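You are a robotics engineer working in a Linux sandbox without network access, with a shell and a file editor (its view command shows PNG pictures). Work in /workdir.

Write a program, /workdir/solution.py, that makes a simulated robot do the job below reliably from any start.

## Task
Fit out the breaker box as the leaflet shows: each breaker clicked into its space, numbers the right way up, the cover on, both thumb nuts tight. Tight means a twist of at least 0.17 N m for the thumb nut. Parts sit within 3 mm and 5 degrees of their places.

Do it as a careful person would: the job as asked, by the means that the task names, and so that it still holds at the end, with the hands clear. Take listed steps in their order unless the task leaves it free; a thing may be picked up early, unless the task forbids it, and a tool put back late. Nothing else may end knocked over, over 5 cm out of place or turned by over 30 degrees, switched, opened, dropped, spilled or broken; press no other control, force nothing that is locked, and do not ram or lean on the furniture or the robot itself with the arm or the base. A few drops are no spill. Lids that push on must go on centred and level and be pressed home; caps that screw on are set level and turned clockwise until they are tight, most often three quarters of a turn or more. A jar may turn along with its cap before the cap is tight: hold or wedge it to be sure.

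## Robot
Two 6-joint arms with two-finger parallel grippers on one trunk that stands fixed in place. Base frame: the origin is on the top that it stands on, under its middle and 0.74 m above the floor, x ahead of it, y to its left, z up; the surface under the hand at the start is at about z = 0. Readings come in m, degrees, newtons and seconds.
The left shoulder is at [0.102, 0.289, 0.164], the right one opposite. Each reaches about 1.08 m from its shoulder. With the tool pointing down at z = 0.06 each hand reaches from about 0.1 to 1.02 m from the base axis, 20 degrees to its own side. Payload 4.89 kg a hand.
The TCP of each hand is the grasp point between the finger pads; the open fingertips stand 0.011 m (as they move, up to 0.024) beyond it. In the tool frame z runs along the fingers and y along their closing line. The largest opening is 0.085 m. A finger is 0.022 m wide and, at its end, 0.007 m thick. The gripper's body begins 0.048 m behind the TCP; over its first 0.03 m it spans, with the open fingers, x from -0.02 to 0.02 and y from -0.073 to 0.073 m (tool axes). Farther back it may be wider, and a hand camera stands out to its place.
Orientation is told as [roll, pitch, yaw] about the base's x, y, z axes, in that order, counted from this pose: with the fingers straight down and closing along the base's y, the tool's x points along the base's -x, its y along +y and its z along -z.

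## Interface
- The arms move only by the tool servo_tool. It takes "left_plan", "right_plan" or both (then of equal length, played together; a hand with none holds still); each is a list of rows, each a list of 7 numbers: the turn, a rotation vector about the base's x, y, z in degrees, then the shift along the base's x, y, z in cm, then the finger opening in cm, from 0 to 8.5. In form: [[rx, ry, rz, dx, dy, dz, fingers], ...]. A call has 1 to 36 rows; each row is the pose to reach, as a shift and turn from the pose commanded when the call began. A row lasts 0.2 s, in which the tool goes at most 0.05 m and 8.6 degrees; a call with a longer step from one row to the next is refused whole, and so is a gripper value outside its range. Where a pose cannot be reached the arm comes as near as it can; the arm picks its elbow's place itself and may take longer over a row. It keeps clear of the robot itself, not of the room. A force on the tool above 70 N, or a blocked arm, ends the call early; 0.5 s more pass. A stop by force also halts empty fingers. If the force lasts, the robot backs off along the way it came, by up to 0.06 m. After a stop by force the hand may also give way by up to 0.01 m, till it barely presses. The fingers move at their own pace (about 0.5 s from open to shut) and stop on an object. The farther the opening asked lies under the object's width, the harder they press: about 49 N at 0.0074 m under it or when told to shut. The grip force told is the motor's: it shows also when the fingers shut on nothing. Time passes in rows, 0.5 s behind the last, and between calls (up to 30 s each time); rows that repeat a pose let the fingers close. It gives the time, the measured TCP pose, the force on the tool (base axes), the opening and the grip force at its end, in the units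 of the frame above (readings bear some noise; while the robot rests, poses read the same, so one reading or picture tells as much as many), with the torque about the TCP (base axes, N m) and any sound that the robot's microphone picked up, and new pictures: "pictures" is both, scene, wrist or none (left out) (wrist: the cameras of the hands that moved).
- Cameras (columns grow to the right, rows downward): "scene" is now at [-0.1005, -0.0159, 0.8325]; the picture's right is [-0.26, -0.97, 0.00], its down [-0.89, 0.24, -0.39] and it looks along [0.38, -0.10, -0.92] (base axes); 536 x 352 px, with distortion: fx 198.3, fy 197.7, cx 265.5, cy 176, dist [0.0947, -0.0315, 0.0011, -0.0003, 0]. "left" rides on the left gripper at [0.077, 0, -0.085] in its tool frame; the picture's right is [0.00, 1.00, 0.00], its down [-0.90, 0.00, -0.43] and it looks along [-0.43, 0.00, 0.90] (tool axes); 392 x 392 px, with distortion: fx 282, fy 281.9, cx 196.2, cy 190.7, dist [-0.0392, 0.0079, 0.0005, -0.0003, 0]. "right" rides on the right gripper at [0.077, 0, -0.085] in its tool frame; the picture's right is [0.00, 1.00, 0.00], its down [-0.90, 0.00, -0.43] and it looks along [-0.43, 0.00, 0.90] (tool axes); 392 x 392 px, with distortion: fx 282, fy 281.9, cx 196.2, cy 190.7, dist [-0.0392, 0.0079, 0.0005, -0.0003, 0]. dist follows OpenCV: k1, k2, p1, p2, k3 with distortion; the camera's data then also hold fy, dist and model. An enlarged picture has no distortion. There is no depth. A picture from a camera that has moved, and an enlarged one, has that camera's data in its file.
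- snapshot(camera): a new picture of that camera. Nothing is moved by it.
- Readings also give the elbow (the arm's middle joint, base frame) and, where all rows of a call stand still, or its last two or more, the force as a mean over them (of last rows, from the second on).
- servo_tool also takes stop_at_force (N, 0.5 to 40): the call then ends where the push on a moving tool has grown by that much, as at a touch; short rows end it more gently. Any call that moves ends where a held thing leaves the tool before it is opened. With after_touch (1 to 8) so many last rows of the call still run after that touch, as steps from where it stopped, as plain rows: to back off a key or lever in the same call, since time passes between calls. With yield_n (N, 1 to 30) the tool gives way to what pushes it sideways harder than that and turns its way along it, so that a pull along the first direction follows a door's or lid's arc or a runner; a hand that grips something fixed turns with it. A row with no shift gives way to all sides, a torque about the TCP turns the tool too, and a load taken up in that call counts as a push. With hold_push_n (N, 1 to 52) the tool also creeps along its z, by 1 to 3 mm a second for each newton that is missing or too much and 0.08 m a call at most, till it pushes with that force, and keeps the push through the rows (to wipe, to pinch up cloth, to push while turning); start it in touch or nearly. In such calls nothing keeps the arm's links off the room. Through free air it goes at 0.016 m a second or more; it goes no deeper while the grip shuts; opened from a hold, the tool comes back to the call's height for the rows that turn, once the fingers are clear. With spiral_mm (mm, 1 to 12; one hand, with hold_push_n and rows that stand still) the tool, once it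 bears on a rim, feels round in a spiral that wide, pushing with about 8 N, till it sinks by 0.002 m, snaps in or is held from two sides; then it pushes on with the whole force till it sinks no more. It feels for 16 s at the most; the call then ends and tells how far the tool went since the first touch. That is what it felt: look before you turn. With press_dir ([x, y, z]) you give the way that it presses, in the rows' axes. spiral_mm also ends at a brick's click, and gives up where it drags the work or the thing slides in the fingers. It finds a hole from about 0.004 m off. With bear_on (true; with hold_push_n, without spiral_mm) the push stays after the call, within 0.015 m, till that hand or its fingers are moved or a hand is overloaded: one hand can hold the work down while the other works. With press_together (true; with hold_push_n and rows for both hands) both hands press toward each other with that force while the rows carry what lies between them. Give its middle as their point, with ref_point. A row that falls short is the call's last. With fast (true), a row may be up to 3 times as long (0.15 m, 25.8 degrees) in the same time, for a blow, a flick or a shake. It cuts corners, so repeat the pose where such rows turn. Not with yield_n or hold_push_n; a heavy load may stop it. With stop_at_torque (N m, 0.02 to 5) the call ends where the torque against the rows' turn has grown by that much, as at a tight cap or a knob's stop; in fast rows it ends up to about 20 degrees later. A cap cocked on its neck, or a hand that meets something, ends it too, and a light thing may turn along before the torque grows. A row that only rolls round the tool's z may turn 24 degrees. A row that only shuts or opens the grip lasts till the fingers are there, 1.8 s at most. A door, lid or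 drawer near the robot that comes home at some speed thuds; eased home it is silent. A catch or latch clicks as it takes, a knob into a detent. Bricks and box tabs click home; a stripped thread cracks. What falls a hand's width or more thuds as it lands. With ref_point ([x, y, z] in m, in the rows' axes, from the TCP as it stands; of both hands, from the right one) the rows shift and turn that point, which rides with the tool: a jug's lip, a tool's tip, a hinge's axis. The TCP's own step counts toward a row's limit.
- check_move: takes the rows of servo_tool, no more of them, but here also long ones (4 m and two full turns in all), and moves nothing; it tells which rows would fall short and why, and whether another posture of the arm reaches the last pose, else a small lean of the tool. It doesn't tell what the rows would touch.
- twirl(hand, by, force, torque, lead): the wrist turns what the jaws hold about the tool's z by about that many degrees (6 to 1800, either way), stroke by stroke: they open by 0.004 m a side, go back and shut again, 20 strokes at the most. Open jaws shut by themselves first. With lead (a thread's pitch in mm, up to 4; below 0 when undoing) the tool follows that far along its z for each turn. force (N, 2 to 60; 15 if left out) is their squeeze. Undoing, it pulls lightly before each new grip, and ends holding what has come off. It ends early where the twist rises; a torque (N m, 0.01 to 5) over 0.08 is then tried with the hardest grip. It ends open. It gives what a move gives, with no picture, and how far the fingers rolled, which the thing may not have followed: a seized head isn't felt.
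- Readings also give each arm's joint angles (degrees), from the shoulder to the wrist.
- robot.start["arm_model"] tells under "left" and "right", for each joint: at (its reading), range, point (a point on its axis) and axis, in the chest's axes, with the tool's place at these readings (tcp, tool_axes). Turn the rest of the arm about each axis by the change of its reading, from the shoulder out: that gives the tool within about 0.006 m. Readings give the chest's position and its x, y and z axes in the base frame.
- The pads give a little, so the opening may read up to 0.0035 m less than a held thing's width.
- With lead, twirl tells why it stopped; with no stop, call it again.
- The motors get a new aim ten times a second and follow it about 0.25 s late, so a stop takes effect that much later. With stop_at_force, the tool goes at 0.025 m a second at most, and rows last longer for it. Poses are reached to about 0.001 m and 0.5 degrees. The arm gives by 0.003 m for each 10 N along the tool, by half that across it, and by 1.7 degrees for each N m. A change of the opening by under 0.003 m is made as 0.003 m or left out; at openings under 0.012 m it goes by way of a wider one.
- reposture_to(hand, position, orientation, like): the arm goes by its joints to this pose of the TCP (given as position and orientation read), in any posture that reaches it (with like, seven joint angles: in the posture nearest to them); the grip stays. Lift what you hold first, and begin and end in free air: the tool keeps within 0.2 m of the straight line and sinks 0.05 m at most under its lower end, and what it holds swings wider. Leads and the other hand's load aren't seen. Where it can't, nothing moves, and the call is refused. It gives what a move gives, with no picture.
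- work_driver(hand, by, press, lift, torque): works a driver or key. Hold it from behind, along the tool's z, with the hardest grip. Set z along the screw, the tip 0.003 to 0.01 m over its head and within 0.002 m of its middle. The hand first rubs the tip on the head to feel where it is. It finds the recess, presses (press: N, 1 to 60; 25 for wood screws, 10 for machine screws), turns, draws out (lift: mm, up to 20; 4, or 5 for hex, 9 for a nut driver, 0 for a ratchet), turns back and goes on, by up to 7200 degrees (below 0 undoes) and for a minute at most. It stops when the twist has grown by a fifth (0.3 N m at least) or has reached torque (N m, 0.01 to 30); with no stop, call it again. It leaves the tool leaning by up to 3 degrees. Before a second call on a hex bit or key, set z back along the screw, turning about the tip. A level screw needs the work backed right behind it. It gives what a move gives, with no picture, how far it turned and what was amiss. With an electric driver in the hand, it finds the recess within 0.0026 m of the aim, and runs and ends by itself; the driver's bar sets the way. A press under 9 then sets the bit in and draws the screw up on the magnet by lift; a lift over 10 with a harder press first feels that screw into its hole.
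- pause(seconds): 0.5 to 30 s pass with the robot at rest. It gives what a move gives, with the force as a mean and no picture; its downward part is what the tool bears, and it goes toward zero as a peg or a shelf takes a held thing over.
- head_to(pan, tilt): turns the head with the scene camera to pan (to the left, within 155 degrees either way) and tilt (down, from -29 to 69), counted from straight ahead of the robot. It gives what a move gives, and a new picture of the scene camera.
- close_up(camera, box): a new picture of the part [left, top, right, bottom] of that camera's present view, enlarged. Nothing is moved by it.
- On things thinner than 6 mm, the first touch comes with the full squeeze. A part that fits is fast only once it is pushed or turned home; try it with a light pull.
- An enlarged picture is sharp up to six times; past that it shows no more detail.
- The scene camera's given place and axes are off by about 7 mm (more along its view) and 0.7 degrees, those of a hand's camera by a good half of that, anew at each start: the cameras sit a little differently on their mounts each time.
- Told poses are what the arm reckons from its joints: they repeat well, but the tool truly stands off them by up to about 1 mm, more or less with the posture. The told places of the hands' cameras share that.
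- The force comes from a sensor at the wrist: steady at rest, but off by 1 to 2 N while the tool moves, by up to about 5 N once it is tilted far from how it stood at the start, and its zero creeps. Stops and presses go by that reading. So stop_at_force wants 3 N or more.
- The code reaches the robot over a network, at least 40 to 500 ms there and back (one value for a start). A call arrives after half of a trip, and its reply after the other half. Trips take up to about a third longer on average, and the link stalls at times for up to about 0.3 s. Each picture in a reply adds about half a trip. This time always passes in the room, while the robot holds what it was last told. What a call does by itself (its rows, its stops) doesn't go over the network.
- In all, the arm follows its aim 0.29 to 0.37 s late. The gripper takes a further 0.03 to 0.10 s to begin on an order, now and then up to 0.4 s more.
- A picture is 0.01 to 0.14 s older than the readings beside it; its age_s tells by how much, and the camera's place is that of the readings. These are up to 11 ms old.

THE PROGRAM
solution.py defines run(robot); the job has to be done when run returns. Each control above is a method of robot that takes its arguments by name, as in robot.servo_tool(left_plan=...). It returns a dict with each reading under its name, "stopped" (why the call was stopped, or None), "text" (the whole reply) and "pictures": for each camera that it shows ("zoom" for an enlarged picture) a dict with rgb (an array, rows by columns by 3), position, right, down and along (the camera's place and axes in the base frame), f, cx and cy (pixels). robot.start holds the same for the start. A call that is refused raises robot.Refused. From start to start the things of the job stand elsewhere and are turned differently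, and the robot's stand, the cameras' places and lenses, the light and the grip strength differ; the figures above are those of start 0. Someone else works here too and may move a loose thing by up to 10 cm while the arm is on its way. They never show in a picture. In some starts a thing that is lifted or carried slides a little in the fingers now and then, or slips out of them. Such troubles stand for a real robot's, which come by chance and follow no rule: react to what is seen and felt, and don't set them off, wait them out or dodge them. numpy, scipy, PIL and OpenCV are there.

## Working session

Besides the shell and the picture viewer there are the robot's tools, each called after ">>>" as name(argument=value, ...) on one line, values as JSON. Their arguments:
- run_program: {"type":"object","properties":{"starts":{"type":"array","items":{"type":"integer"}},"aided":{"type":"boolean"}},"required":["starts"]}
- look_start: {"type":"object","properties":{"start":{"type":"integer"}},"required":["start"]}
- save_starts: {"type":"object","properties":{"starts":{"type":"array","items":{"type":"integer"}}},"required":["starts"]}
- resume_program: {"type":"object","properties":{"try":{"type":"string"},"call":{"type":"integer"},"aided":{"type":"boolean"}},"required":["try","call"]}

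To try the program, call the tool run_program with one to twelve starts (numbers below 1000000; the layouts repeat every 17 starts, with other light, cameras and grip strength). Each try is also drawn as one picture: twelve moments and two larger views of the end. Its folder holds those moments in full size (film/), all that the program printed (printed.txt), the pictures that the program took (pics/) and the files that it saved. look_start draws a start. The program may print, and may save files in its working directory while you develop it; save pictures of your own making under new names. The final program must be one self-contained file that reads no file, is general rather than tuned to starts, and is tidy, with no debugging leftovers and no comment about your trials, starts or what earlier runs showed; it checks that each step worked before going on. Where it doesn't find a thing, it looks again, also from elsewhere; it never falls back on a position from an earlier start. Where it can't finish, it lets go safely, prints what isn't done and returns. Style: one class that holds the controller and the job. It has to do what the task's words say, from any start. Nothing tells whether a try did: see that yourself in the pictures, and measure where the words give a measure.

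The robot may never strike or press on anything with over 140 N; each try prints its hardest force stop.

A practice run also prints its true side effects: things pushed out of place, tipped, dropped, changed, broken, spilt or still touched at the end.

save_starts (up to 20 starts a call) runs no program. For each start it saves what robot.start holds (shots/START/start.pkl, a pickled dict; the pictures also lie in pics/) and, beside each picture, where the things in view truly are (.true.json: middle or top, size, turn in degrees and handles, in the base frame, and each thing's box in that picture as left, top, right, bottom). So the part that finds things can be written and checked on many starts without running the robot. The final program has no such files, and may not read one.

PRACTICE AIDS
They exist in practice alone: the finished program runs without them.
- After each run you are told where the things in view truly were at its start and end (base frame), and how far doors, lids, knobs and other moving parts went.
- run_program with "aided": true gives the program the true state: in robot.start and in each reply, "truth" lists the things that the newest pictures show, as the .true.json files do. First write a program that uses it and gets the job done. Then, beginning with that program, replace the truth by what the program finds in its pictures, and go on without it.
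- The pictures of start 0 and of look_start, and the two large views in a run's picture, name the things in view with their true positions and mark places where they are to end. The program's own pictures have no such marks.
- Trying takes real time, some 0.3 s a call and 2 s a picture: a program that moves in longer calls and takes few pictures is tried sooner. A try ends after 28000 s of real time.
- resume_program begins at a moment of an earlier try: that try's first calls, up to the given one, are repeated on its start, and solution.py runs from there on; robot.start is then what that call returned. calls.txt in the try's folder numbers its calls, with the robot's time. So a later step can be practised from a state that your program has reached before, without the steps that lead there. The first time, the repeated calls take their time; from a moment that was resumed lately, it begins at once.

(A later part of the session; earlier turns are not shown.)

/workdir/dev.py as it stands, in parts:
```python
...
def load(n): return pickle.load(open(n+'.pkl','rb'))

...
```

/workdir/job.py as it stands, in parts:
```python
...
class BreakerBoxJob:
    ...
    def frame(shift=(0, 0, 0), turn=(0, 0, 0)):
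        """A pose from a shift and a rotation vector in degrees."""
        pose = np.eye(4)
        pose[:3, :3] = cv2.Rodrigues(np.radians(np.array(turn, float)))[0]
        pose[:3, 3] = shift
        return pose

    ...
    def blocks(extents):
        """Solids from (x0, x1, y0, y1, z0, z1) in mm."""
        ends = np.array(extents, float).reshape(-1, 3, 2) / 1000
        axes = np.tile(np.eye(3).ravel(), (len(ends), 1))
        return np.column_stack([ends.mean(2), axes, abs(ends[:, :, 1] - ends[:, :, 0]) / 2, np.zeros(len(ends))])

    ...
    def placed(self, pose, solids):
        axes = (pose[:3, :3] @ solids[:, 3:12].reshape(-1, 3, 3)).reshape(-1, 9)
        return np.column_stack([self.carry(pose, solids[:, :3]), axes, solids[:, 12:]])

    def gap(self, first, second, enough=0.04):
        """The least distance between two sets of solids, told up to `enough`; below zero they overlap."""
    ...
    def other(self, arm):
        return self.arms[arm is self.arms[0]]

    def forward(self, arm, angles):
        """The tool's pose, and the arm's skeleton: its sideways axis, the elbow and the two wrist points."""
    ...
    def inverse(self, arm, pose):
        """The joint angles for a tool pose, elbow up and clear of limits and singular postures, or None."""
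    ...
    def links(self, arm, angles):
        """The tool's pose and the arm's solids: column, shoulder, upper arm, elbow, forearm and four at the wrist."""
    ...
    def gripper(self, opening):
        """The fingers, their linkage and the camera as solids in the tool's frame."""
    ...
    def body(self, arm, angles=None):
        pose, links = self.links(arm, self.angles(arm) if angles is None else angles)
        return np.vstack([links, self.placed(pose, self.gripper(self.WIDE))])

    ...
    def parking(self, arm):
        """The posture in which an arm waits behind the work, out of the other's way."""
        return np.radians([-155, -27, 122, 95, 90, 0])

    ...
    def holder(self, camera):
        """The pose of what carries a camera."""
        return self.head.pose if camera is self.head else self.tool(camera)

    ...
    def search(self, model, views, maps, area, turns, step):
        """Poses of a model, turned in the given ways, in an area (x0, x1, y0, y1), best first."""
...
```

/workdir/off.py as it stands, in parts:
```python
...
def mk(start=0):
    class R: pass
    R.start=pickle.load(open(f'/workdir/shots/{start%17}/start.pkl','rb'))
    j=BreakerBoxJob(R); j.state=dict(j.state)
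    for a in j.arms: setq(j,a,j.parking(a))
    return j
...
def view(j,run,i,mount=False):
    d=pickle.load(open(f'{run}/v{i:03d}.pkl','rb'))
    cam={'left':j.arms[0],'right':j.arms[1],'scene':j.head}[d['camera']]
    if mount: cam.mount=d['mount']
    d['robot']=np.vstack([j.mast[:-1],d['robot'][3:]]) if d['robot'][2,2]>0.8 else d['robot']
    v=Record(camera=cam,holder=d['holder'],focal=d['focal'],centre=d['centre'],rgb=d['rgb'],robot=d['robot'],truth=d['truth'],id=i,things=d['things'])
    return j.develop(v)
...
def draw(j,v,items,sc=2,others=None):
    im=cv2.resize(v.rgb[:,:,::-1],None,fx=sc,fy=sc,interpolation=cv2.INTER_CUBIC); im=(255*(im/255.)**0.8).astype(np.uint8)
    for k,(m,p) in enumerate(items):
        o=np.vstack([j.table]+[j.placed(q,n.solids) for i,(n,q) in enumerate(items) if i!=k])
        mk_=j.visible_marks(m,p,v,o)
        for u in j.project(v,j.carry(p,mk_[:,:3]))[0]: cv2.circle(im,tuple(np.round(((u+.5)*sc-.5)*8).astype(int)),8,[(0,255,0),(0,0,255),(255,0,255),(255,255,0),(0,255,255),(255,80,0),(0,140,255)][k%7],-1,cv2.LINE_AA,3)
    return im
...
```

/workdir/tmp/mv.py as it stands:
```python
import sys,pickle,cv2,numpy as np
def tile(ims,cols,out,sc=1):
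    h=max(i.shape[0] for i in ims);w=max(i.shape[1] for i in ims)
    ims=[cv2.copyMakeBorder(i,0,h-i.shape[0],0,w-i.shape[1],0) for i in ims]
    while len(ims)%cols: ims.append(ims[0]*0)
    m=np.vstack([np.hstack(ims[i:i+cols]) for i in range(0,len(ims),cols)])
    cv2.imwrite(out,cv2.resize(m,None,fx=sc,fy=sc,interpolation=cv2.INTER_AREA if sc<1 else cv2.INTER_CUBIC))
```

```bash
cd /workdir; cat runs/017_start21/printed.txt | cut -c1-400 | tail -n 12; grep -n "box v" runs/017_start21/log.txt | cut -c1-120; sed -n 14,26p runs/017_start21/log.txt | cut -c1-220; echo; grep -n "box v" runs/017_start24/log.txt | cut -c1-120;  sed -n 176,192p runs/017_start24/log.txt | cut -c1-220; echo; sed -n 10,24p runs/017_start22/log.txt | cut -c1-320
```

```text
[62 188s] the right arm has no free way
[64 191s] the right arm has no free way
45:   box v28 0.08/218 0.84/218 change [5.8, -16.3, 0.0] -2.25
48:   box v29 0.82/219 change [-0.0, -0.0, 0.0] 0.08
113:   box v44 0.92/265 change [0.4, -0.1, -0.0] -0.16
176:   box v59 0.75/434 change [0.2, -0.1, 0.0] 0.13
241:   box v74 0.80/339 change [0.4, 0.0, 0.0] 0.07
266:   box v79 0.83/446 change [-0.2, 0.2, -0.0] 0.02
289:   box v84 0.71/492 change [-0.0, -0.3, 0.0] -0.09
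330:   box v94 0.83/594 change [-0.6, 0.1, 0.0] -0.03
357:   box v99 0.73/180 change [-0.3, -1.3, -0.0] -0.37
386:   box v106 0.83/427 change [0.8, 1.3, -0.0] 0.19
452:   box v122 0.77/573 change [-1.0, -0.2, -0.0] 0.34
   load v22 0.97/92 change [-1.5, -0.1, -0.2] [-0.0, 0.2, -0.1] vs ideal [-1.5, -0.1, 0.0] [-0.0, 0.1, -0.1] open 44.0
   load v23 0.51/80 0.46/77 0.50/74 best 0.80 of 31 change [-3.5, 0.1, -13.6] [0.0, -16.9, 0.1] vs ideal [-5.0, -0.0, -13.6] [-0.0, -16.8, 0.0] open 44.8
      * [60 185s] servo_tool right p [114.7, 188.9, 72.2] F [3.7, 0.0, -6.5] T [0.21, 0.48, 0.14] open 44.8 ['the right wrist leant on something, up to 48 N', 'hardest press of base, trunk or arm so far: 40 N', "stopped 
      * [61 187s] servo_tool right p [114.4, 188.7, 73.6] F [3.9, 0.2, -4.1] T [0.21, 0.5, 0.18] open 56.0 ['the right wrist leant on something, up to 16 N', 'hardest press of base, trunk or arm so far: 40 N']
      * [62 188s] servo_tool right p [123.8, 182.3, 74.1] F [4.0, 0.4, -4.3] T [0.2, 0.52, 0.21] open 56.0 ['the right wrist leant on something, up to 28 N', 'hardest press of base, trunk or arm so far: 40 N', 'stops so 
[62 188s] plan left double@[100.8, 197.1, 43.4] tilt 0 w44 lean 0 SEAT cpu 0.0
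[62 188s] MISHAP the right arm has no free way  v 23
      * [63 189s] servo_tool right p [123.8, 182.3, 74.1] F [3.7, 0.2, -4.2] T [0.2, 0.5, 0.16] open 56.0 ['the right wrist leant on something, up to 6 N', 'hardest press of base, trunk or arm so far: 40 N', 'stops so fa
      * [64 191s] servo_tool right p [175.7, 152.5, 80.0] F [3.4, 0.5, -4.2] T [0.19, 0.5, 0.17] open 56.0 ['the right wrist leant on something, up to 14 N', 'hardest press of base, trunk or arm so far: 40 N', 'stops so 
[64 191s] plan left double@[100.8, 197.1, 43.4] tilt 0 w44 lean 0 SEAT cpu 0.0
[64 191s] MISHAP the right arm has no free way  v 23
      * [65 193s] servo_tool right p [175.6, 152.6, 80.0] F [3.4, 0.1, -4.4] T [0.21, 0.52, 0.12] open 56.0 ['hardest press of base, trunk or arm so far: 40 N', 'stops so far: 1']
      * [66 194s] servo_tool right p [227.5, 123.0, 85.9] F [3.1, 3.8, -3.7] T [0.29, 0.47, 0.49] open 56.0 ['hardest press of base, trunk or arm so far: 40 N', 'stops so far: 1']

32:   box v33 0.84/233 change [-0.0, -0.6, -0.0] -0.12
52:   box v38 0.93/260 change [-0.0, 1.0, -0.0] 0.08
70:   box v43 0.79/465 change [-0.3, -0.5, -0.0] 0.03
94:   box v53 0.86/362 change [0.2, -0.5, -0.0] -0.07
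116:   box v63 0.81/486 change [0.3, 0.1, -0.0] -0.04
138:   box v73 0.83/612 change [-0.1, -0.8, -0.0] 0.13
160:   box v83 0.82/557 change [-0.8, 0.6, -0.0] 0.02
183:   box v88 0.26/209 0.53/205 change [0.0, 0.0, 0.0] 0.0
194:   box v94 0.33/226 0.60/207 change [-4.3, -2.0, -0.0] 1.04
197:   box v95 0.60/214 change [0.1, 0.5, -0.0] -0.18
212:   box v102 0.65/397 change [-0.0, 2.5, -0.0] -0.56
232:   box v109 0.87/634 change [-0.1, 0.3, -0.0] -0.04
[301 592s] plan right cover@[348.3, -374.2, 38.4] tilt 0 w3 lean 0 SEAT cpu 0.0
   refit cover@[347.8, -375.2, 36.6] tilt 0 True 0.95/665 0.95/665 0.95/665 v [84, 85] moved 2.1
[307 609s] plan right cover@[347.8, -375.2, 36.6] tilt 0 w3 lean 0 SEAT cpu 0.0
   hover 0.98/178 v 86
   load v87 0.99/77 change [1.7, 0.1, 1.5] [0.8, -0.4, -0.2] vs ideal [1.8, 0.1, 1.3] [0.8, -0.5, -0.2] open 3.2
      * [315 626s] servo_tool right p [124.1, 2.1, 122.2] F [0.1, -0.4, -3.5] T [0.3, -0.33, 0.0] open 3.2 []
   load v88 0.91/78 change [0.3, 0.2, -0.6] [-0.2, 0.6, -0.1] vs ideal [2.1, 0.2, 0.6] [0.7, 0.1, -0.3] open 3.2
   box v88 0.26/209 0.53/205 change [0.0, 0.0, 0.0] 0.0
[316 626s] MISHAP the box isn't in sight  v 88
   load v89 0.99/78 change [-0.0, 0.0, 0.6] [0.2, -0.5, -0.1] vs ideal [2.1, 0.2, 1.2] [0.9, -0.3, -0.4] open 3.2
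      * [321 638s] servo_tool right p [350.3, -500.1, 49.7] F [-0.3, -0.2, -3.6] T [-0.41, -0.08, 0.03] open 2.7 ["stopped in row 8 (right hand): the force on the tool changed by as much as was asked; the commanded pose 
[325 644s] plan right cover@[347.6, -375.9, 37.4] tilt 0 w3 lean 0 SEAT cpu 0.0
   refit cover@[349.4, -376.1, 37.0] tilt 0 True 0.96/793 0.96/793 0.96/793 v [90, 91] moved 1.8
[329 648s] plan right cover@[349.4, -376.1, 37.0] tilt 0 w3 lean 0 SEAT cpu 0.0
   hover 0.98/178 v 92
   load v93 0.99/79 change [1.7, 0.0, 2.3] [0.8, -0.4, -0.2] vs ideal [2.1, 0.0, 2.6] [0.8, -0.5, -0.2] open 3.2
      * [337 666s] servo_tool right p [124.1, 2.6, 125.1] F [-0.5, -0.1, -3.5] T [0.32, -0.43, -0.01] open 3.2 []

   refit single@[216.2, 243.0, 43.3] tilt 0 True 0.88/251 0.88/252 0.79/240 v [19, 20] moved 0.3
   refit double@[184.1, 347.8, 33.6] tilt 90 True 0.80/288 0.79/283 0.88/276 v [19, 20] moved 0.9
[47 141s] plan left double@[184.1, 347.8, 33.6] tilt 90 w76 lean 23 to [531.0, 327.0] lean 23 up -0 cpu 1.0
      * [48 147s] servo_tool left p [169.7, 329.1, 100.1] F [0.9, 0.2, -0.1] T [-0.01, 0.09, 0.06] open 85.3 ["left hand out of reach, approached as far as the arm can: row 16 (row 16: the arm would meet the robot's body; short by 0.001 m and 3.0 degrees)"]
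[48 147s] MISHAP the left arm stopped on its way: out of reach  v 20
[50 150s] plan left double@[184.1, 347.8, 33.6] tilt 90 w76 lean 23 to [531.0, 327.0] lean 23 up -0 cpu 1.2
   refit single@[216.2, 242.9, 43.3] tilt 0 True 0.86/243 0.87/244 0.70/238 v [21, 22] moved 0.1
   refit double@[183.9, 348.2, 33.3] tilt 90 True 0.86/378 0.87/377 0.84/367 v [21, 22] moved 0.5
[54 155s] plan left double@[183.9, 348.2, 33.3] tilt 90 w76 lean 23 to [531.0, 327.0] lean 23 up 0 cpu 1.1
   hover 0.93/133 v 23
      * [59 168s] servo_tool left p [194.9, 349.1, 40.9] F [1.0, 0.5, -2.4] T [-0.06, 0.11, 0.02] open 76.0 ["left hand out of reach, approached as far as the arm can: row 2 (row 2: the arm would meet the robot's body; short by 0.004 m and 0.0 degrees)"]
[61 171s] MISHAP the double is stuck  v 23
[63 174s] plan left double@[183.9, 348.4, 35.5] tilt 90 w76 lean 22 to [531.0, 327.0] lean 23 up -0 cpu 1.6
      * [66 180s] servo_tool left p [168.7, 325.1, 142.5] F [0.2, 0.7, 0.5] T [-0.13, 0.02, 0.01] open 85.3 ["left hand out of reach, approached as far as the arm can: row 3 (row 3: the arm would meet the robot's body; short by 0.006 m and 5.0 degrees)"]
[66 180s] MISHAP the left arm stopped on its way: out of reach  v 24
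```

```bash
cd /workdir; sed -n 8,16p runs/017_start21/log.txt | cut -c1-220; python - <<'E'
from off import *
j=mk(21); ims=[]
for i in (22,23):
    v=view(j,'runs/017_start21',i,True); d=pickle.load(open(f'runs/017_start21/v{i:03d}.pkl','rb'))
    ims.append(draw(j,v,[(j.models[k],v.holder@p) for _,k,p in d['loads']]))
    print([ (t['name'],t.get('middle'),t.get('turn')) for t in d['truth'] if 'double' in t['name'] or 'pole' in t['name']])
j=mk(24)
for i in (88,):
    v=view(j,'runs/017_start24',i,True); d=pickle.load(open(f'runs/017_start24/v{i:03d}.pkl','rb'))
    ims.append(draw(j,v,[(j.models[k],p) for k,p,s in d['things'] if k=='box' or s is not None]+[(j.models[k],v.holder@p) for _,k,p in d['loads']]))
cv2.imwrite('tmp/a.png',np.hstack([cv2.resize(i,(640,640),interpolation=cv2.INTER_AREA) for i in ims]))
E
```

```text
[42 115s] === install double [-25.4, 0.0, 11.0] real 434
[42 115s] plan right double@[223.0, 352.6, 33.6] tilt 90 w44 lean 23 to [100.0, 196.0] lean 68 up 1 cpu 0.5
   refit double@[222.4, 352.1, 32.4] tilt 90 True 0.82/321 0.81/321 0.89/315 v [19, 20] moved 1.5
   refit single@[229.6, 241.2, 42.3] tilt 0 True 0.79/279 0.81/279 0.66/288 v [19, 20] moved 1.5
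[49 159s] plan right double@[222.4, 352.1, 32.4] tilt 90 w44 lean 23 to [100.0, 196.0] lean 68 up 1 cpu 0.8
   hover 0.94/213 v 21
   load v22 0.97/92 change [-1.5, -0.1, -0.2] [-0.0, 0.2, -0.1] vs ideal [-1.5, -0.1, 0.0] [-0.0, 0.1, -0.1] open 44.0
   load v23 0.51/80 0.46/77 0.50/74 best 0.80 of 31 change [-3.5, 0.1, -13.6] [0.0, -16.9, 0.1] vs ideal [-5.0, -0.0, -13.6] [-0.0, -16.8, 0.0] open 44.8
      * [60 185s] servo_tool right p [114.7, 188.9, 72.2] F [3.7, 0.0, -6.5] T [0.21, 0.48, 0.14] open 44.8 ['the right wrist leant on something, up to 48 N', 'hardest press of base, trunk or arm so far: 40 N', "stopped 
[('double breaker', None, None)]
[('double breaker', None, None)]
```

View /workdir/tmp/a.png

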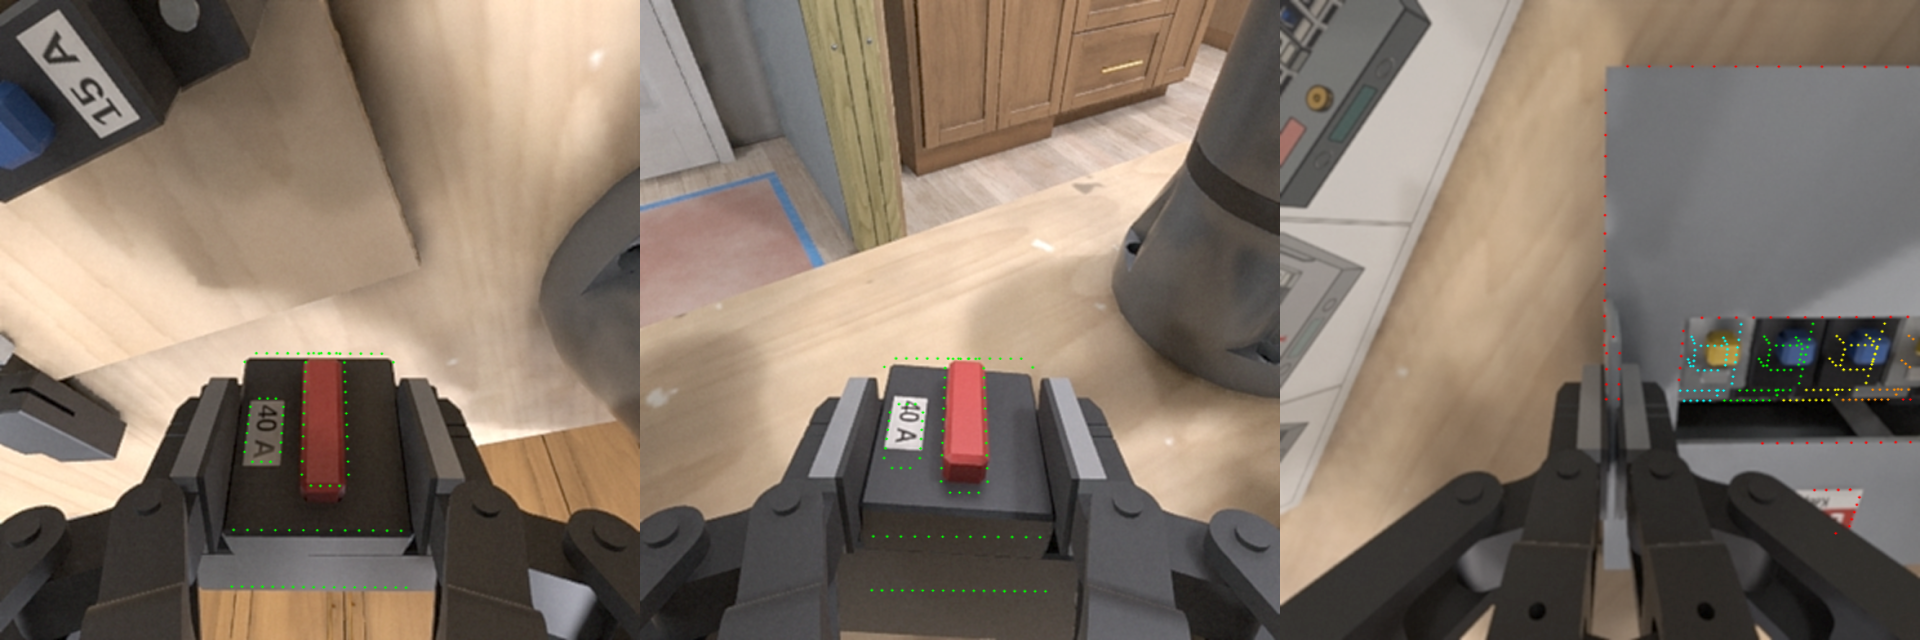

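```bash
cd /workdir; sed -n 152,176p runs/017_start24/log.txt | cut -c1-200; sed -n 192,215p runs/017_start24/log.txt | cut -c1-200; grep -h "left_plan\|right_plan" runs/017_start24/calls.txt | head -3 | cut -c1-200; grep -n "leant\|struck" runs/017_start*/log.txt | cut -c1-160 | head
```

```text
      * [270 543s] servo_tool left p [494.7, 428.7, 32.1] F [0.6, -0.9, -0.9] T [-0.07, -0.12, 0.0] open 76.0 ["stopped in row 9 (left hand): the force on the tool changed by as much as was asked; the
[272 546s] plan left single@[499.6, 419.4, 33.5] tilt 0 w44 lean 0 SEAT cpu 0.0
   refit single@[499.5, 419.8, 34.5] tilt 0 True 0.81/291 0.81/292 0.70/294 v [79, 80] moved 1.1
[276 551s] plan left single@[499.5, 419.8, 34.5] tilt 0 w44 lean 0 SEAT cpu 0.0
   hover 0.85/148 v 81
   load v82 0.77/121 change [-0.8, 0.1, 2.9] [0.0, 1.6, -0.0] vs ideal [-1.0, 0.1, 3.4] [0.0, 1.5, -0.0] open 44.0
      * [284 566s] servo_tool left p [60.6, -0.7, 163.7] F [0.3, 0.5, -0.8] T [-0.08, 0.01, 0.0] open 44.0 []
   load v83 0.74/121 change [-0.4, 0.1, 1.3] [0.0, 0.4, -0.0] vs ideal [-1.3, 0.2, 4.6] [0.0, 2.0, -0.0] open 44.0
   box v83 0.82/557 change [-0.8, 0.6, -0.0] 0.02
      * [286 568s] servo_tool left p [59.8, 0.1, 153.1] F [0.5, 0.6, -0.2] T [-0.11, 0.04, -0.01] open 44.0 []
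      * [287 572s] servo_tool left p [61.7, -0.5, 105.1] F [4.8, 0.2, -3.0] T [-0.11, -0.01, -0.02] open 44.0 ["stopped in row 18 (left hand): the force on the tool changed by as much as was asked; th
      * [288 573s] servo_tool left p [61.4, 0.3, 108.8] F [4.5, 0.1, -2.5] T [0.04, -0.17, -0.02] open 44.0 []
      * [289 574s] servo_tool left p [61.0, 0.2, 109.2] F [7.3, 0.9, -2.9] T [0.11, -0.26, -0.06] open 44.0 []
      * [290 576s] servo_tool left p [61.6, -0.2, 100.5] F [3.6, 0.6, -2.4] T [0.03, -0.12, -0.04] open 44.0 ["stopped in row 6 (left hand): the force on the tool changed by as much as was asked; the 
      * [291 577s] servo_tool left p [60.6, 0.1, 104.3] F [6.5, -0.4, -3.8] T [0.09, -0.18, -0.05] open 44.0 []
      * [292 578s] servo_tool left p [58.0, 0.1, 104.6] F [7.9, 0.1, -1.0] T [0.03, -0.23, -0.01] open 44.0 []
      * [293 580s] servo_tool left p [58.1, -0.4, 92.0] F [5.0, 1.3, -1.9] T [0.01, 0.03, -0.03] open 44.0 ["stopped in row 7 (left hand): the force on the tool changed by as much as was asked; the co
      * [294 581s] servo_tool left p [57.4, 0.1, 95.3] F [5.2, -0.3, -3.2] T [0.05, -0.13, 0.0] open 44.0 []
      * [295 582s] servo_tool left p [57.6, 1.6, 96.8] F [2.1, -0.1, -2.2] T [0.02, -0.06, -0.01] open 44.0 []
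      * [296 584s] servo_tool left p [58.2, 0.9, 84.2] F [3.7, 0.1, 3.3] T [-0.24, 0.12, 0.0] open 44.0 []
      * [297 586s] servo_tool left p [58.0, 0.5, 81.4] F [6.9, 1.6, 5.7] T [-0.07, 0.05, -0.05] open 44.0 []
      * [298 587s] servo_tool left p [58.0, 0.6, 80.5] F [6.3, -0.9, 12.1] T [0.35, 0.61, 0.02] open 44.0 ['heard: snap']
      * [299 588s] servo_tool left p [57.6, 0.8, 80.6] F [5.9, 0.3, -1.5] T [-0.21, 0.18, -0.02] open 44.0 []
[301 592s] === install cover [0.0, 0.0, 56.0] real 2276
[301 592s] plan right cover@[348.3, -374.2, 38.4] tilt 0 w3 lean 0 SEAT cpu 0.0
      * [337 666s] servo_tool right p [124.1, 2.6, 125.1] F [-0.5, -0.1, -3.5] T [0.32, -0.43, -0.01] open 3.2 []
   load v94 0.89/80 change [0.1, 0.1, -0.3] [0.1, 0.4, -0.1] vs ideal [2.2, 0.1, 2.4] [0.9, -0.0, -0.3] open 3.2
   box v94 0.33/226 0.60/207 change [-4.3, -2.0, -0.0] 1.04
      * [339 671s] servo_tool right p [124.7, 2.1, 124.5] F [0.6, 0.3, -3.9] T [0.17, -0.35, -0.01] open 3.2 []
   load v95 0.89/81 change [0.2, -0.1, 0.3] [0.3, -0.1, -0.1] vs ideal [2.4, 0.0, 2.7] [1.2, -0.1, -0.4] open 3.2
   box v95 0.60/214 change [0.1, 0.5, -0.0] -0.18
      * [341 672s] servo_tool right p [125.3, 2.1, 105.7] F [-0.6, 0.4, -3.6] T [0.29, -0.48, -0.01] open 3.2 []
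      * [342 675s] servo_tool right p [125.2, 1.8, 84.1] F [-0.5, 0.2, -3.1] T [0.24, -0.35, 0.01] open 3.2 ["stopped in row 10 (right hand): the force on the tool changed by as much as was asked; the
      * [343 676s] servo_tool right p [124.4, 1.0, 84.4] F [0.3, 0.1, -3.0] T [0.27, -0.34, -0.05] open 3.2 []
   refit cover@[262.5, -73.5, 70.6] tilt 0 True 0.90/601 0.91/601 0.91/601 v [96, 97] moved 1.4
   confirm cover True seat [262.1, -74.8, 70.6]
[349 684s] === install nut [0.0, 68.0, 58.0] real 2579
[349 684s] plan left nut@[158.9, -256.6, 9.2] tilt 0 w25 lean 0 SEAT cpu 0.2
   refit nut@[158.7, -256.3, 8.0] tilt 0 True 0.95/145 0.94/146 0.66/178 v [98, 99] moved 1.2
   refit nut@[96.8, -281.0, 8.0] tilt 0 True 0.96/152 0.95/152 0.73/184 v [98, 99] moved 2.6
[356 717s] plan left nut@[158.7, -256.3, 8.0] tilt 0 w25 lean 0 SEAT cpu 0.2
   hover 0.99/76 v 100
   load v101 1.00/57 change [0.2, 0.4, -0.1] [0.0, 0.1, -0.0] vs ideal [-0.1, 0.4, 0.2] [0.0, 0.1, -0.0] open 24.5
      * [364 730s] servo_tool left p [-0.8, 68.3, 117.4] F [-0.2, -0.2, -0.1] T [0.06, -0.01, -0.03] open 24.5 []
   load v102 0.98/57 change [0.0, 0.3, -0.3] [0.0, -0.1, -0.0] vs ideal [-0.1, 0.6, -0.1] [0.0, -0.1, -0.0] open 24.5
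   box v102 0.65/397 change [-0.0, 2.5, -0.0] -0.56
      * [366 732s] servo_tool left p [4.6, 67.9, 101.4] F [-0.0, 0.4, 0.7] T [-0.03, -0.03, -0.02] open 24.5 []
      * [367 733s] servo_tool left p [4.6, 68.1, 96.1] F [0.0, -0.5, 1.5] T [0.05, 0.03, -0.02] open 24.5 ["stopped in row 4 (left hand): the force on the tool changed by as much as was asked; the com
      * [368 734s] servo_tool left p [4.7, 68.3, 99.7] F [0.1, 0.3, -0.5] T [-0.03, -0.01, -0.01] open 24.5 []
runs/017_start18/log.txt:15:      * [57 174s] servo_tool right p [39.8, 183.5, 110.1] F [-1.6, 0.9, -2.4] T [-0.08, -0.21, -0.04] open 44.0 ['the left upper arm
runs/017_start21/log.txt:16:      * [60 185s] servo_tool right p [114.7, 188.9, 72.2] F [3.7, 0.0, -6.5] T [0.21, 0.48, 0.14] open 44.8 ['the right wrist leant 
runs/017_start21/log.txt:17:      * [61 187s] servo_tool right p [114.4, 188.7, 73.6] F [3.9, 0.2, -4.1] T [0.21, 0.5, 0.18] open 56.0 ['the right wrist leant o
runs/017_start21/log.txt:18:      * [62 188s] servo_tool right p [123.8, 182.3, 74.1] F [4.0, 0.4, -4.3] T [0.2, 0.52, 0.21] open 56.0 ['the right wrist leant o
runs/017_start21/log.txt:21:      * [63 189s] servo_tool right p [123.8, 182.3, 74.1] F [3.7, 0.2, -4.2] T [0.2, 0.5, 0.16] open 56.0 ['the right wrist leant on
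runs/017_start21/log.txt:22:      * [64 191s] servo_tool right p [175.7, 152.5, 80.0] F [3.4, 0.5, -4.2] T [0.19, 0.5, 0.17] open 56.0 ['the right wrist leant o
runs/017_start26/log.txt:18:      * [52 145s] servo_tool left p [255.0, 357.6, 103.4] F [2.8, 1.6, -4.9] T [0.07, -0.32, -0.04] open 43.9 ['the left upper arm l
runs/017_start26/log.txt:20:      * [54 152s] servo_tool left p [575.1, 357.1, 107.3] F [1.0, 1.2, -1.4] T [0.05, 0.15, -0.18] open 43.9 ['the left upper arm le
```

```bash
cd /workdir; sed -n 11,17p runs/017_start18/log.txt | cut -c1-330; sed -n 14,22p runs/017_start26/log.txt | cut -c1-330; grep -h "load v" runs/017_start*/log.txt | awk '{print}' | python -c "
import sys,re
for l in sys.stdin:
    m=re.search(r'change (\[.*?\]) (\[.*?\]) vs ideal (\[.*?\]) (\[.*?\]) open (.*)',l)
    c,t=eval(m[1]),eval(m[2])
    if max(map(abs,c))>2 or max(map(abs,t))>2: print(l.rstrip()[:200])
"; sed -n 1,6p runs/017_start24/calls.txt | cut -c1-300
```

```text
   refit single@[309.8, 436.9, 18.1] tilt 81 True 0.75/259 0.76/260 0.85/260 v [19, 20] moved 0.8
[49 152s] plan right double@[223.3, 442.2, 25.1] tilt 90 w44 lean 45 to [46.0, 180.0] lean 45 up 1 cpu 0.8
   hover 0.86/148 v 21
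   load v22 0.89/124 change [-0.3, 0.2, -0.2] [-0.0, -0.5, 0.1] vs ideal [-0.7, 0.2, 0.3] [-0.0, -0.7, 0.1] open 44.0
      * [57 174s] servo_tool right p [39.8, 183.5, 110.1] F [-1.6, 0.9, -2.4] T [-0.08, -0.21, -0.04] open 44.0 ['the left upper arm leant on something, up to 9 N']
   load v23 0.91/136 change [-4.0, -0.1, 3.7] [0.0, -5.8, 0.0] vs ideal [-4.7, 0.1, 4.0] [-0.0, -6.5, 0.1] open 44.0
      * [60 178s] servo_tool right p [41.6, 182.5, 71.7] F [-1.6, 0.9, -2.5] T [-0.09, -0.22, -0.03] open 44.0 ["stopped in row 9 (right hand): the force on the tool changed by as much as was asked; the commanded pose now lies on the row's line, as far along as the tool got"]
   refit ground-fault@[244.2, 196.8, 43.5] tilt 0 True 0.69/196 0.71/196 0.76/196 v [19, 20] moved 1.0
   refit single@[371.6, 372.8, 20.2] tilt 90 None 0.76/135 v [19, 20] moved 0.0
[46 133s] plan left double@[227.4, 338.4, 33.1] tilt 90 w44 lean 30 to [580.0, 349.0] lean 60 up 1 cpu 0.3
   hover 0.92/96 v 21
      * [52 145s] servo_tool left p [255.0, 357.6, 103.4] F [2.8, 1.6, -4.9] T [0.07, -0.32, -0.04] open 43.9 ['the left upper arm leant on something, up to 4 N']
   load v22 0.91/89 change [-0.8, 0.1, -0.3] [0.0, -1.1, 0.1] vs ideal [-0.7, 0.1, -0.1] [0.0, -1.3, 0.1] open 43.9
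      * [54 152s] servo_tool left p [575.1, 357.1, 107.3] F [1.0, 1.2, -1.4] T [0.05, 0.15, -0.18] open 43.9 ['the left upper arm leant on something, up to 17 N']
   load v23 0.35/89 0.44/107 0.52/89 best 0.93 of 31 change [-12.2, 0.2, 15.9] [-0.0, -19.2, 0.1] vs ideal [-12.9, 0.3, 15.8] [-0.0, -20.5, 0.2] open 43.9
      * [57 156s] servo_tool left p [577.4, 354.4, 71.6] F [0.8, 0.8, -0.8] T [0.06, 0.16, -0.1] open 43.9 ["stopped in row 9 (left hand): the force on the tool changed by as much as was asked; the commanded pose now lies on the row's line, as far along as the tool got"]
   load v23 0.91/136 change [-4.0, -0.1, 3.7] [0.0, -5.8, 0.0] vs ideal [-4.7, 0.1, 4.0] [-0.0, -6.5, 0.1] open 44.0
   load v87 1.00/76 change [-1.1, -0.1, 2.3] [0.7, -0.1, 0.2] vs ideal [-1.5, -0.1, 2.0] [0.7, -0.0, 0.2] open 3.3
   load v23 0.51/80 0.46/77 0.50/74 best 0.80 of 31 change [-3.5, 0.1, -13.6] [0.0, -16.9, 0.1] vs ideal [-5.0, -0.0, -13.6] [-0.0, -16.8, 0.0] open 44.8
   load v33 0.96/84 change [-0.4, -0.0, 0.9] [-0.0, -2.2, 0.0] vs ideal [-0.5, -0.0, 0.4] [-0.0, -2.4, 0.0] open 76.0
   load v33 0.56/164 0.49/120 0.41/128 best 0.88 of 31 change [-4.3, -0.1, 7.2] [-0.1, -3.7, -0.0] vs ideal [-4.2, -0.0, 8.5] [-0.2, -2.7, -0.0] open 43.9
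   load v58 0.83/130 change [-0.1, -0.0, 4.3] [-0.0, 0.9, 0.0] vs ideal [0.6, -0.0, 4.7] [-0.0, 0.9, 0.0] open 43.9
   load v79 0.66/127 change [2.2, 0.0, 3.1] [0.0, 3.5, -0.0] vs ideal [1.2, 0.1, 4.2] [-0.0, 2.9, -0.0] open 43.9
   load v90 0.85/120 change [0.5, 0.1, -0.3] [0.0, 2.1, -0.0] vs ideal [-0.3, 0.1, 0.8] [0.1, 1.5, 0.0] open 43.9
   load v104 1.00/86 change [-0.1, 0.1, 2.3] [-1.0, 0.1, 0.0] vs ideal [-0.1, 0.1, 1.9] [-1.0, -0.0, 0.0] open 3.1
   load v27 0.79/62 change [-0.2, 0.1, -1.1] [-0.0, -2.7, 0.0] vs ideal [-0.2, 0.1, -0.4] [-0.0, -2.7, 0.0] open 76.0
   load v37 0.80/122 change [-1.0, 0.1, 2.1] [0.0, 1.8, -0.0] vs ideal [-1.0, 0.1, 2.3] [0.0, 1.6, -0.0] open 44.0
   load v52 0.80/122 change [-1.0, 0.1, 2.7] [0.0, 1.8, -0.0] vs ideal [-0.4, 0.1, 2.9] [0.0, 2.2, -0.0] open 44.0
   load v82 0.77/121 change [-0.8, 0.1, 2.9] [0.0, 1.6, -0.0] vs ideal [-1.0, 0.1, 3.4] [0.0, 1.5, -0.0] open 44.0
   load v93 0.99/79 change [1.7, 0.0, 2.3] [0.8, -0.4, -0.2] vs ideal [2.1, 0.0, 2.6] [0.8, -0.5, -0.2] open 3.2
   load v23 0.35/89 0.44/107 0.52/89 best 0.93 of 31 change [-12.2, 0.2, 15.9] [-0.0, -19.2, 0.1] vs ideal [-12.9, 0.3, 15.8] [-0.0, -20.5, 0.2] open 43.9
   load v74 0.52/127 0.27/89 0.28/111 best 0.69 of 31 change [0.4, 0.0, 5.3] [-0.0, -0.5, -0.0] vs ideal [-0.6, 0.1, 6.3] [-0.0, -1.5, -0.1] open 43.9
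   load v89 0.99/89 change [0.5, 0.4, 2.4] [-0.7, 0.1, 0.3] vs ideal [0.8, 0.4, 2.5] [-0.7, 0.3, 0.3] open 3.2
   load v38 0.99/52 change [2.4, -0.0, 0.5] [-0.0, 2.8, 0.0] vs ideal [2.3, -0.1, 1.0] [-0.0, 3.6, 0.0] open 76.2
   load v43 0.68/118 change [1.9, -0.0, 1.5] [-0.0, 3.0, 0.0] vs ideal [1.7, -0.0, 1.9] [0.0, 4.3, 0.0] open 44.2
   load v47 0.89/115 change [-0.7, 0.1, 0.9] [0.0, -3.1, -0.0] vs ideal [-2.6, 0.1, 3.5] [0.0, -3.5, -0.0] open 44.2
   load v77 0.90/116 change [0.8, -0.1, 0.6] [0.1, 2.2, -0.0] vs ideal [1.0, -0.1, 0.4] [0.1, 2.2, -0.0] open 44.2
   load v78 0.89/122 change [-1.1, -0.1, 0.4] [0.1, -3.3, -0.0] vs ideal [-0.1, -0.2, 0.7] [0.1, -1.2, -0.0] open 44.2
1 1.9 s servo_tool
2 4.2 s servo_tool
3 5.3 s head_to
4 10.3 s servo_tool
5 15.6 s servo_tool
6 15.7 s close_up
```

```bash
cd /workdir; python - <<'E'
from off import *
j=mk(24); ims=[]
for i in (73,82,83):
    v=view(j,'runs/017_start24',i,True); d=pickle.load(open(f'runs/017_start24/v{i:03d}.pkl','rb'))
    ims.append(draw(j,v,[(j.models[k],v.holder@p) for _,k,p in d['loads']]+[(j.models[k],p) for k,p,s in d['things'] if k=='box' or s is not None]))
    for t in d['truth']:
        if 'breaker' in t['name'] and 'box' not in t['name']: 
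            if i==83: print({k:t[k] for k in t if k not in('box','handles')})
    print(v.holder@d['loads'][0][2]@j.frame(j.models['single'].middle))
cv2.imwrite('tmp/a.png',np.hstack([cv2.resize(i,(660,660),interpolation=cv2.INTER_AREA) for i in ims]))
E
```

```text
[[ 0.861 -0.508 -0.002  0.298]
 [ 0.508  0.861 -0.003 -0.052]
 [ 0.003  0.002  1.     0.126]
 [ 0.     0.     0.     1.   ]]
[[-0.505 -0.863 -0.     0.5  ]
 [ 0.863 -0.505  0.     0.42 ]
 [-0.     0.     1.     0.094]
 [ 0.     0.     0.     1.   ]]
{'name': 'ground-fault breaker', 'centre': [0.342, -0.025, 0.046], 'size': [0.025, 0.076, 0.069], 'yaw': 31.0, 'tilt': 0, 'foot_top_z': [0.011, 0.08]}
{'name': 'single breaker', 'centre': [0.319, -0.04, 0.129], 'size': [0.025, 0.076, 0.069], 'yaw': 31.0, 'tilt': 1, 'foot_top_z': [0.094, 0.164]}
{'name': 'double breaker', 'centre': [0.244, -0.084, 0.046], 'size': [0.05, 0.076, 0.069], 'yaw': 31.0, 'tilt': 0, 'foot_top_z': [0.011, 0.08]}
{'name': 'ground-fault breaker', 'centre': [0.277, -0.064, 0.046], 'size': [0.025, 0.076, 0.069], 'yaw': 31.0, 'tilt': 0, 'foot_top_z': [0.011, 0.08]}
{'name': 'single breaker', 'centre': [0.298, -0.051, 0.046], 'size': [0.025, 0.076, 0.069], 'yaw': 31.0, 'tilt': 0, 'foot_top_z': [0.011, 0.08]}
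{'name': 'single breaker', 'centre': [0.211, -0.103, 0.046], 'size': [0.025, 0.076, 0.069], 'yaw': 31.0, 'tilt': 0, 'foot_top_z': [0.011, 0.08]}
{'name': 'ground-fault breaker', 'centre': [0.189, -0.116, 0.046], 'size': [0.025, 0.076, 0.069], 'yaw': 31.0, 'tilt': 0, 'foot_top_z': [0.011, 0.08]}
{'name': 'breaker board', 'centre': [0.276, 0.272, 0.005], 'size': [0.21, 0.21, 0.009], 'yaw': -88.0, 'tilt': 0, 'foot_top_z': [0.0, 0.009]}
[[ 0.857 -0.515  0.005  0.32 ]
 [ 0.515  0.857  0.003 -0.039]
 [-0.006 -0.     1.     0.126]
 [ 0.     0.     0.     1.   ]]
```

View /workdir/tmp/a.png

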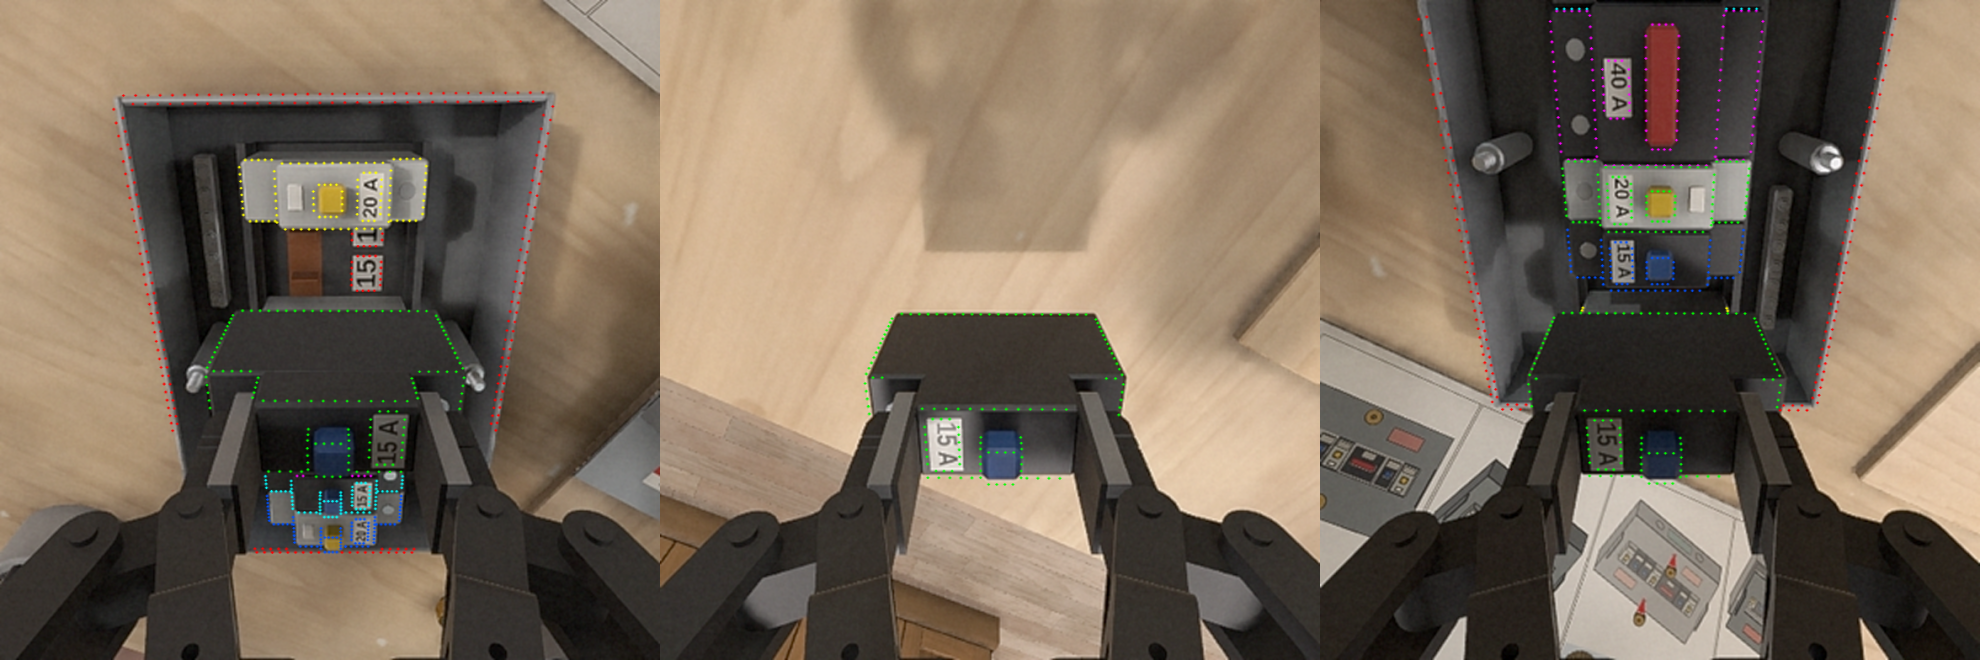

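```bash
cd /workdir; python - <<'E'
from off import *
names='col sho upp elb fore w1 w2 w3 grip'.split()
for s,ids in ((26,(21,22,23)),(18,(22,23))):
    j=mk(s)
    for i in ids:
        d=pickle.load(open(f'runs/017_start{s}/v{i:03d}.pkl','rb')); a=j.arms[d['camera']=='right']; T=d['holder']; q=j.inverse(a,T)
        print(s,i,a.name,np.degrees(q).round(0),T[:3,3],'z',T[:3,2])
        P,L=j.links(a,q); H=j.placed(P,j.gripper(0.044)); 
        ld=[j.placed(T@p,j.models[k].solids) for _,k,p in d['loads']]
        print('  elbow',j.forward(a,q)[1][1])
        o=j.other(a); LO=j.links(o,j.parking(o))[1]
        for tag,LL in (('own',L),('other',LO)):
          for k in (1,2):
            print('  ',tag,names[k],'hand %.0f'%(1000*j.gap(H,LL[k:k+1],.3)),'load',[round(1000*j.gap(x,LL[k:k+1],.3)) for x in ld],[(names[m],round(1000*j.gap(L[m:m+1],LL[k:k+1],.3))) for m in range(4,9)],'mast %.0f'%(1000*j.gap(LL[k:k+1],j.mast,.3)))
E
ls runs/017_start26/film runs/017_start18/film | tr '\n' ' '
```

```text
26 21 left [-29. -17. 140.  93.  87.   5.] [0.279 0.374 0.096] z [-0.414 -0.286 -0.864]
  elbow [-0.047  0.361  0.571]
   own sho hand 55 load [] [('fore', 174), ('w1', 178), ('w2', 178), ('w3', 145), ('grip', 119)] mast 205
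   own upp hand 63 load [] [('fore', 39), ('w1', 157), ('w2', 157), ('w3', 153), ('grip', 127)] mast 188
   other sho hand 300 load [] [('fore', 300), ('w1', 300), ('w2', 300), ('w3', 300), ('grip', 300)] mast 300
   other upp hand 300 load [] [('fore', 300), ('w1', 300), ('w2', 300), ('w3', 300), ('grip', 300)] mast 300
26 22 left [-28. -23. 143.  90.  87.   5.] [0.255 0.358 0.103] z [-0.404 -0.279 -0.871]
  elbow [-0.089  0.34   0.554]
   own sho hand 32 load [24] [('fore', 160), ('w1', 162), ('w2', 162), ('w3', 119), ('grip', 91)] mast 203
   own upp hand 39 load [34] [('fore', 39), ('w1', 144), ('w2', 144), ('w3', 127), ('grip', 99)] mast 148
   other sho hand 300 load [300] [('fore', 300), ('w1', 300), ('w2', 300), ('w3', 300), ('grip', 300)] mast 300
   other upp hand 300 load [300] [('fore', 300), ('w1', 300), ('w2', 300), ('w3', 300), ('grip', 300)] mast 300
26 23 left [-34.  14. 134. 141.  31. -98.] [0.575 0.357 0.107] z [ 0.426 -0.742 -0.518]
  elbow [0.143 0.476 0.577]
   own sho hand 270 load [300] [('fore', 205), ('w1', 216), ('w2', 216), ('w3', 300), ('grip', 300)] mast 217
   own upp hand 278 load [300] [('fore', 39), ('w1', 186), ('w2', 186), ('w3', 285), ('grip', 299)] mast 236
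   other sho hand 300 load [300] [('fore', 300), ('w1', 300), ('w2', 300), ('w3', 300), ('grip', 300)] mast 300
   other upp hand 300 load [300] [('fore', 300), ('w1', 300), ('w2', 300), ('w3', 300), ('grip', 300)] mast 300
18 22 right [ 65.  45.  88. 175.  72. 161.] [0.223 0.406 0.092] z [-0.001  0.706 -0.708]
  elbow [ 0.189 -0.148  0.464]
   own sho hand 300 load [300] [('fore', 300), ('w1', 300), ('w2', 300), ('w3', 300), ('grip', 300)] mast 254
   own upp hand 300 load [300] [('fore', 39), ('w1', 298), ('w2', 298), ('w3', 300), ('grip', 300)] mast 92
   other sho hand 43 load [45] [('fore', 300), ('w1', 210), ('w2', 181), ('w3', 110), ('grip', 88)] mast 300
   other upp hand 51 load [58] [('fore', 300), ('w1', 268), ('w2', 189), ('w3', 143), ('grip', 125)] mast 300
18 23 right [ 93.  37.  80.  89. 126. 132.] [0.04  0.183 0.11 ] z [ 0.605 -0.347 -0.717]
  elbow [ 0.048 -0.166  0.504]
   own sho hand 300 load [300] [('fore', 300), ('w1', 300), ('w2', 300), ('w3', 300), ('grip', 300)] mast 300
   own upp hand 300 load [300] [('fore', 39), ('w1', 298), ('w2', 298), ('w3', 300), ('grip', 300)] mast 86
   other sho hand 117 load [186] [('fore', 222), ('w1', 217), ('w2', 187), ('w3', 158), ('grip', 155)] mast 300
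   other upp hand 223 load [286] [('fore', 274), ('w1', 262), ('w2', 277), ('w3', 260), ('grip', 259)] mast 300
runs/017_start18/film: 00_0s.png 01_37s.png 02_65s.png 03_132s.png 04_203s.png 05_255s.png 06_357s.png 07_446s.png 08_617s.png 09_884s.png 10_988s.png 11_1210s.png  runs/017_start26/film: 00_0s.png 01_25s.png 02_51s.png 03_103s.png 04_145s.png 05_186s.png 06_238s.png 07_296s.png 08_367s.png 09_513s.png 10_643s.png 11_792s.png 
```

```bash
cd /workdir; python - <<'E'
from off import *
import collections
j=mk(3); S=pickle.load(open('tmp/selfS.pkl','rb')); print(len(S),collections.Counter(s[4][:50] for s in S).most_common(6))
guard=j.blocks([(-8,8,-49,49,-40,2),(-9,9,-73,73,-88,-47),(40,87,-10,10,-96,-86)])
G=[]
for s in S:
    a=j.arms[s[0]=='right']; o=j.other(a); P,L=j.links(a,s[2]); H=j.placed(P,guard); nb=j.body(o,s[1])
    G.append([j.gap(np.vstack([L[1:],H]),j.mast,.07),j.gap(np.vstack([L[1:],H]),nb,.07),j.gap(H,L[:1],.07),j.gap(H,L[1:2],.07),j.gap(H,L[2:3],.07),j.gap(L[5:],L[:3],.07)])
G=np.array(G)*1000; ok=np.array([s[4]=='ok' for s in S])
M=np.array([15,15,25,25,25,25]); g=(G-M).min(1); who=(G-M).argmin(1)
for k,n in enumerate('mast other hcol hsho hupp links'.split()):
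    b=who==k
    print(n,'fail',(b&~ok).sum(),np.percentile(G[b&~ok,k],(50,90,97,100)).round(0),'ok',(b&ok).sum(),np.percentile(G[b&ok,k],(0,3,10,30)).round(0))
E
```

```text
4264 [('ok', 3596), ("the arm would meet the robot's body", 621), ('the arm would meet the other arm', 47)]
mast fail 241 [-12.   3.   8.  49.] ok 1373 [-46. -19. -11.   4.]
other fail 49 [ 9. 16. 21. 24.] ok 222 [-5.  6. 13. 20.]
hcol fail 18 [21. 70. 70. 70.] ok 899 [18. 34. 70. 70.]
hsho fail 317 [24. 30. 31. 35.] ok 996 [ 1. 16. 23. 30.]Traceback (most recent call last):
  File "<stdin>", line 13, in <module>
    return _quantile_unchecked(
        a, q, axis, out, overwrite_input, method, keepdims, weights)
    return _ureduce(a,
                    func=_quantile_ureduce_func,
    ...<5 lines>...
                    overwrite_input=overwrite_input,
                    method=method)
    r = func(a, **kwargs)
    result = _quantile(arr,
                       quantiles=q,
    ...<2 lines>...
                       out=out,
                       weights=wgt)
    slices_having_nans = np.isnan(arr[-1, ...])
                                  ~~~^^^^^^^^^
IndexError: index -1 is out of bounds for axis 0 with size 0
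```

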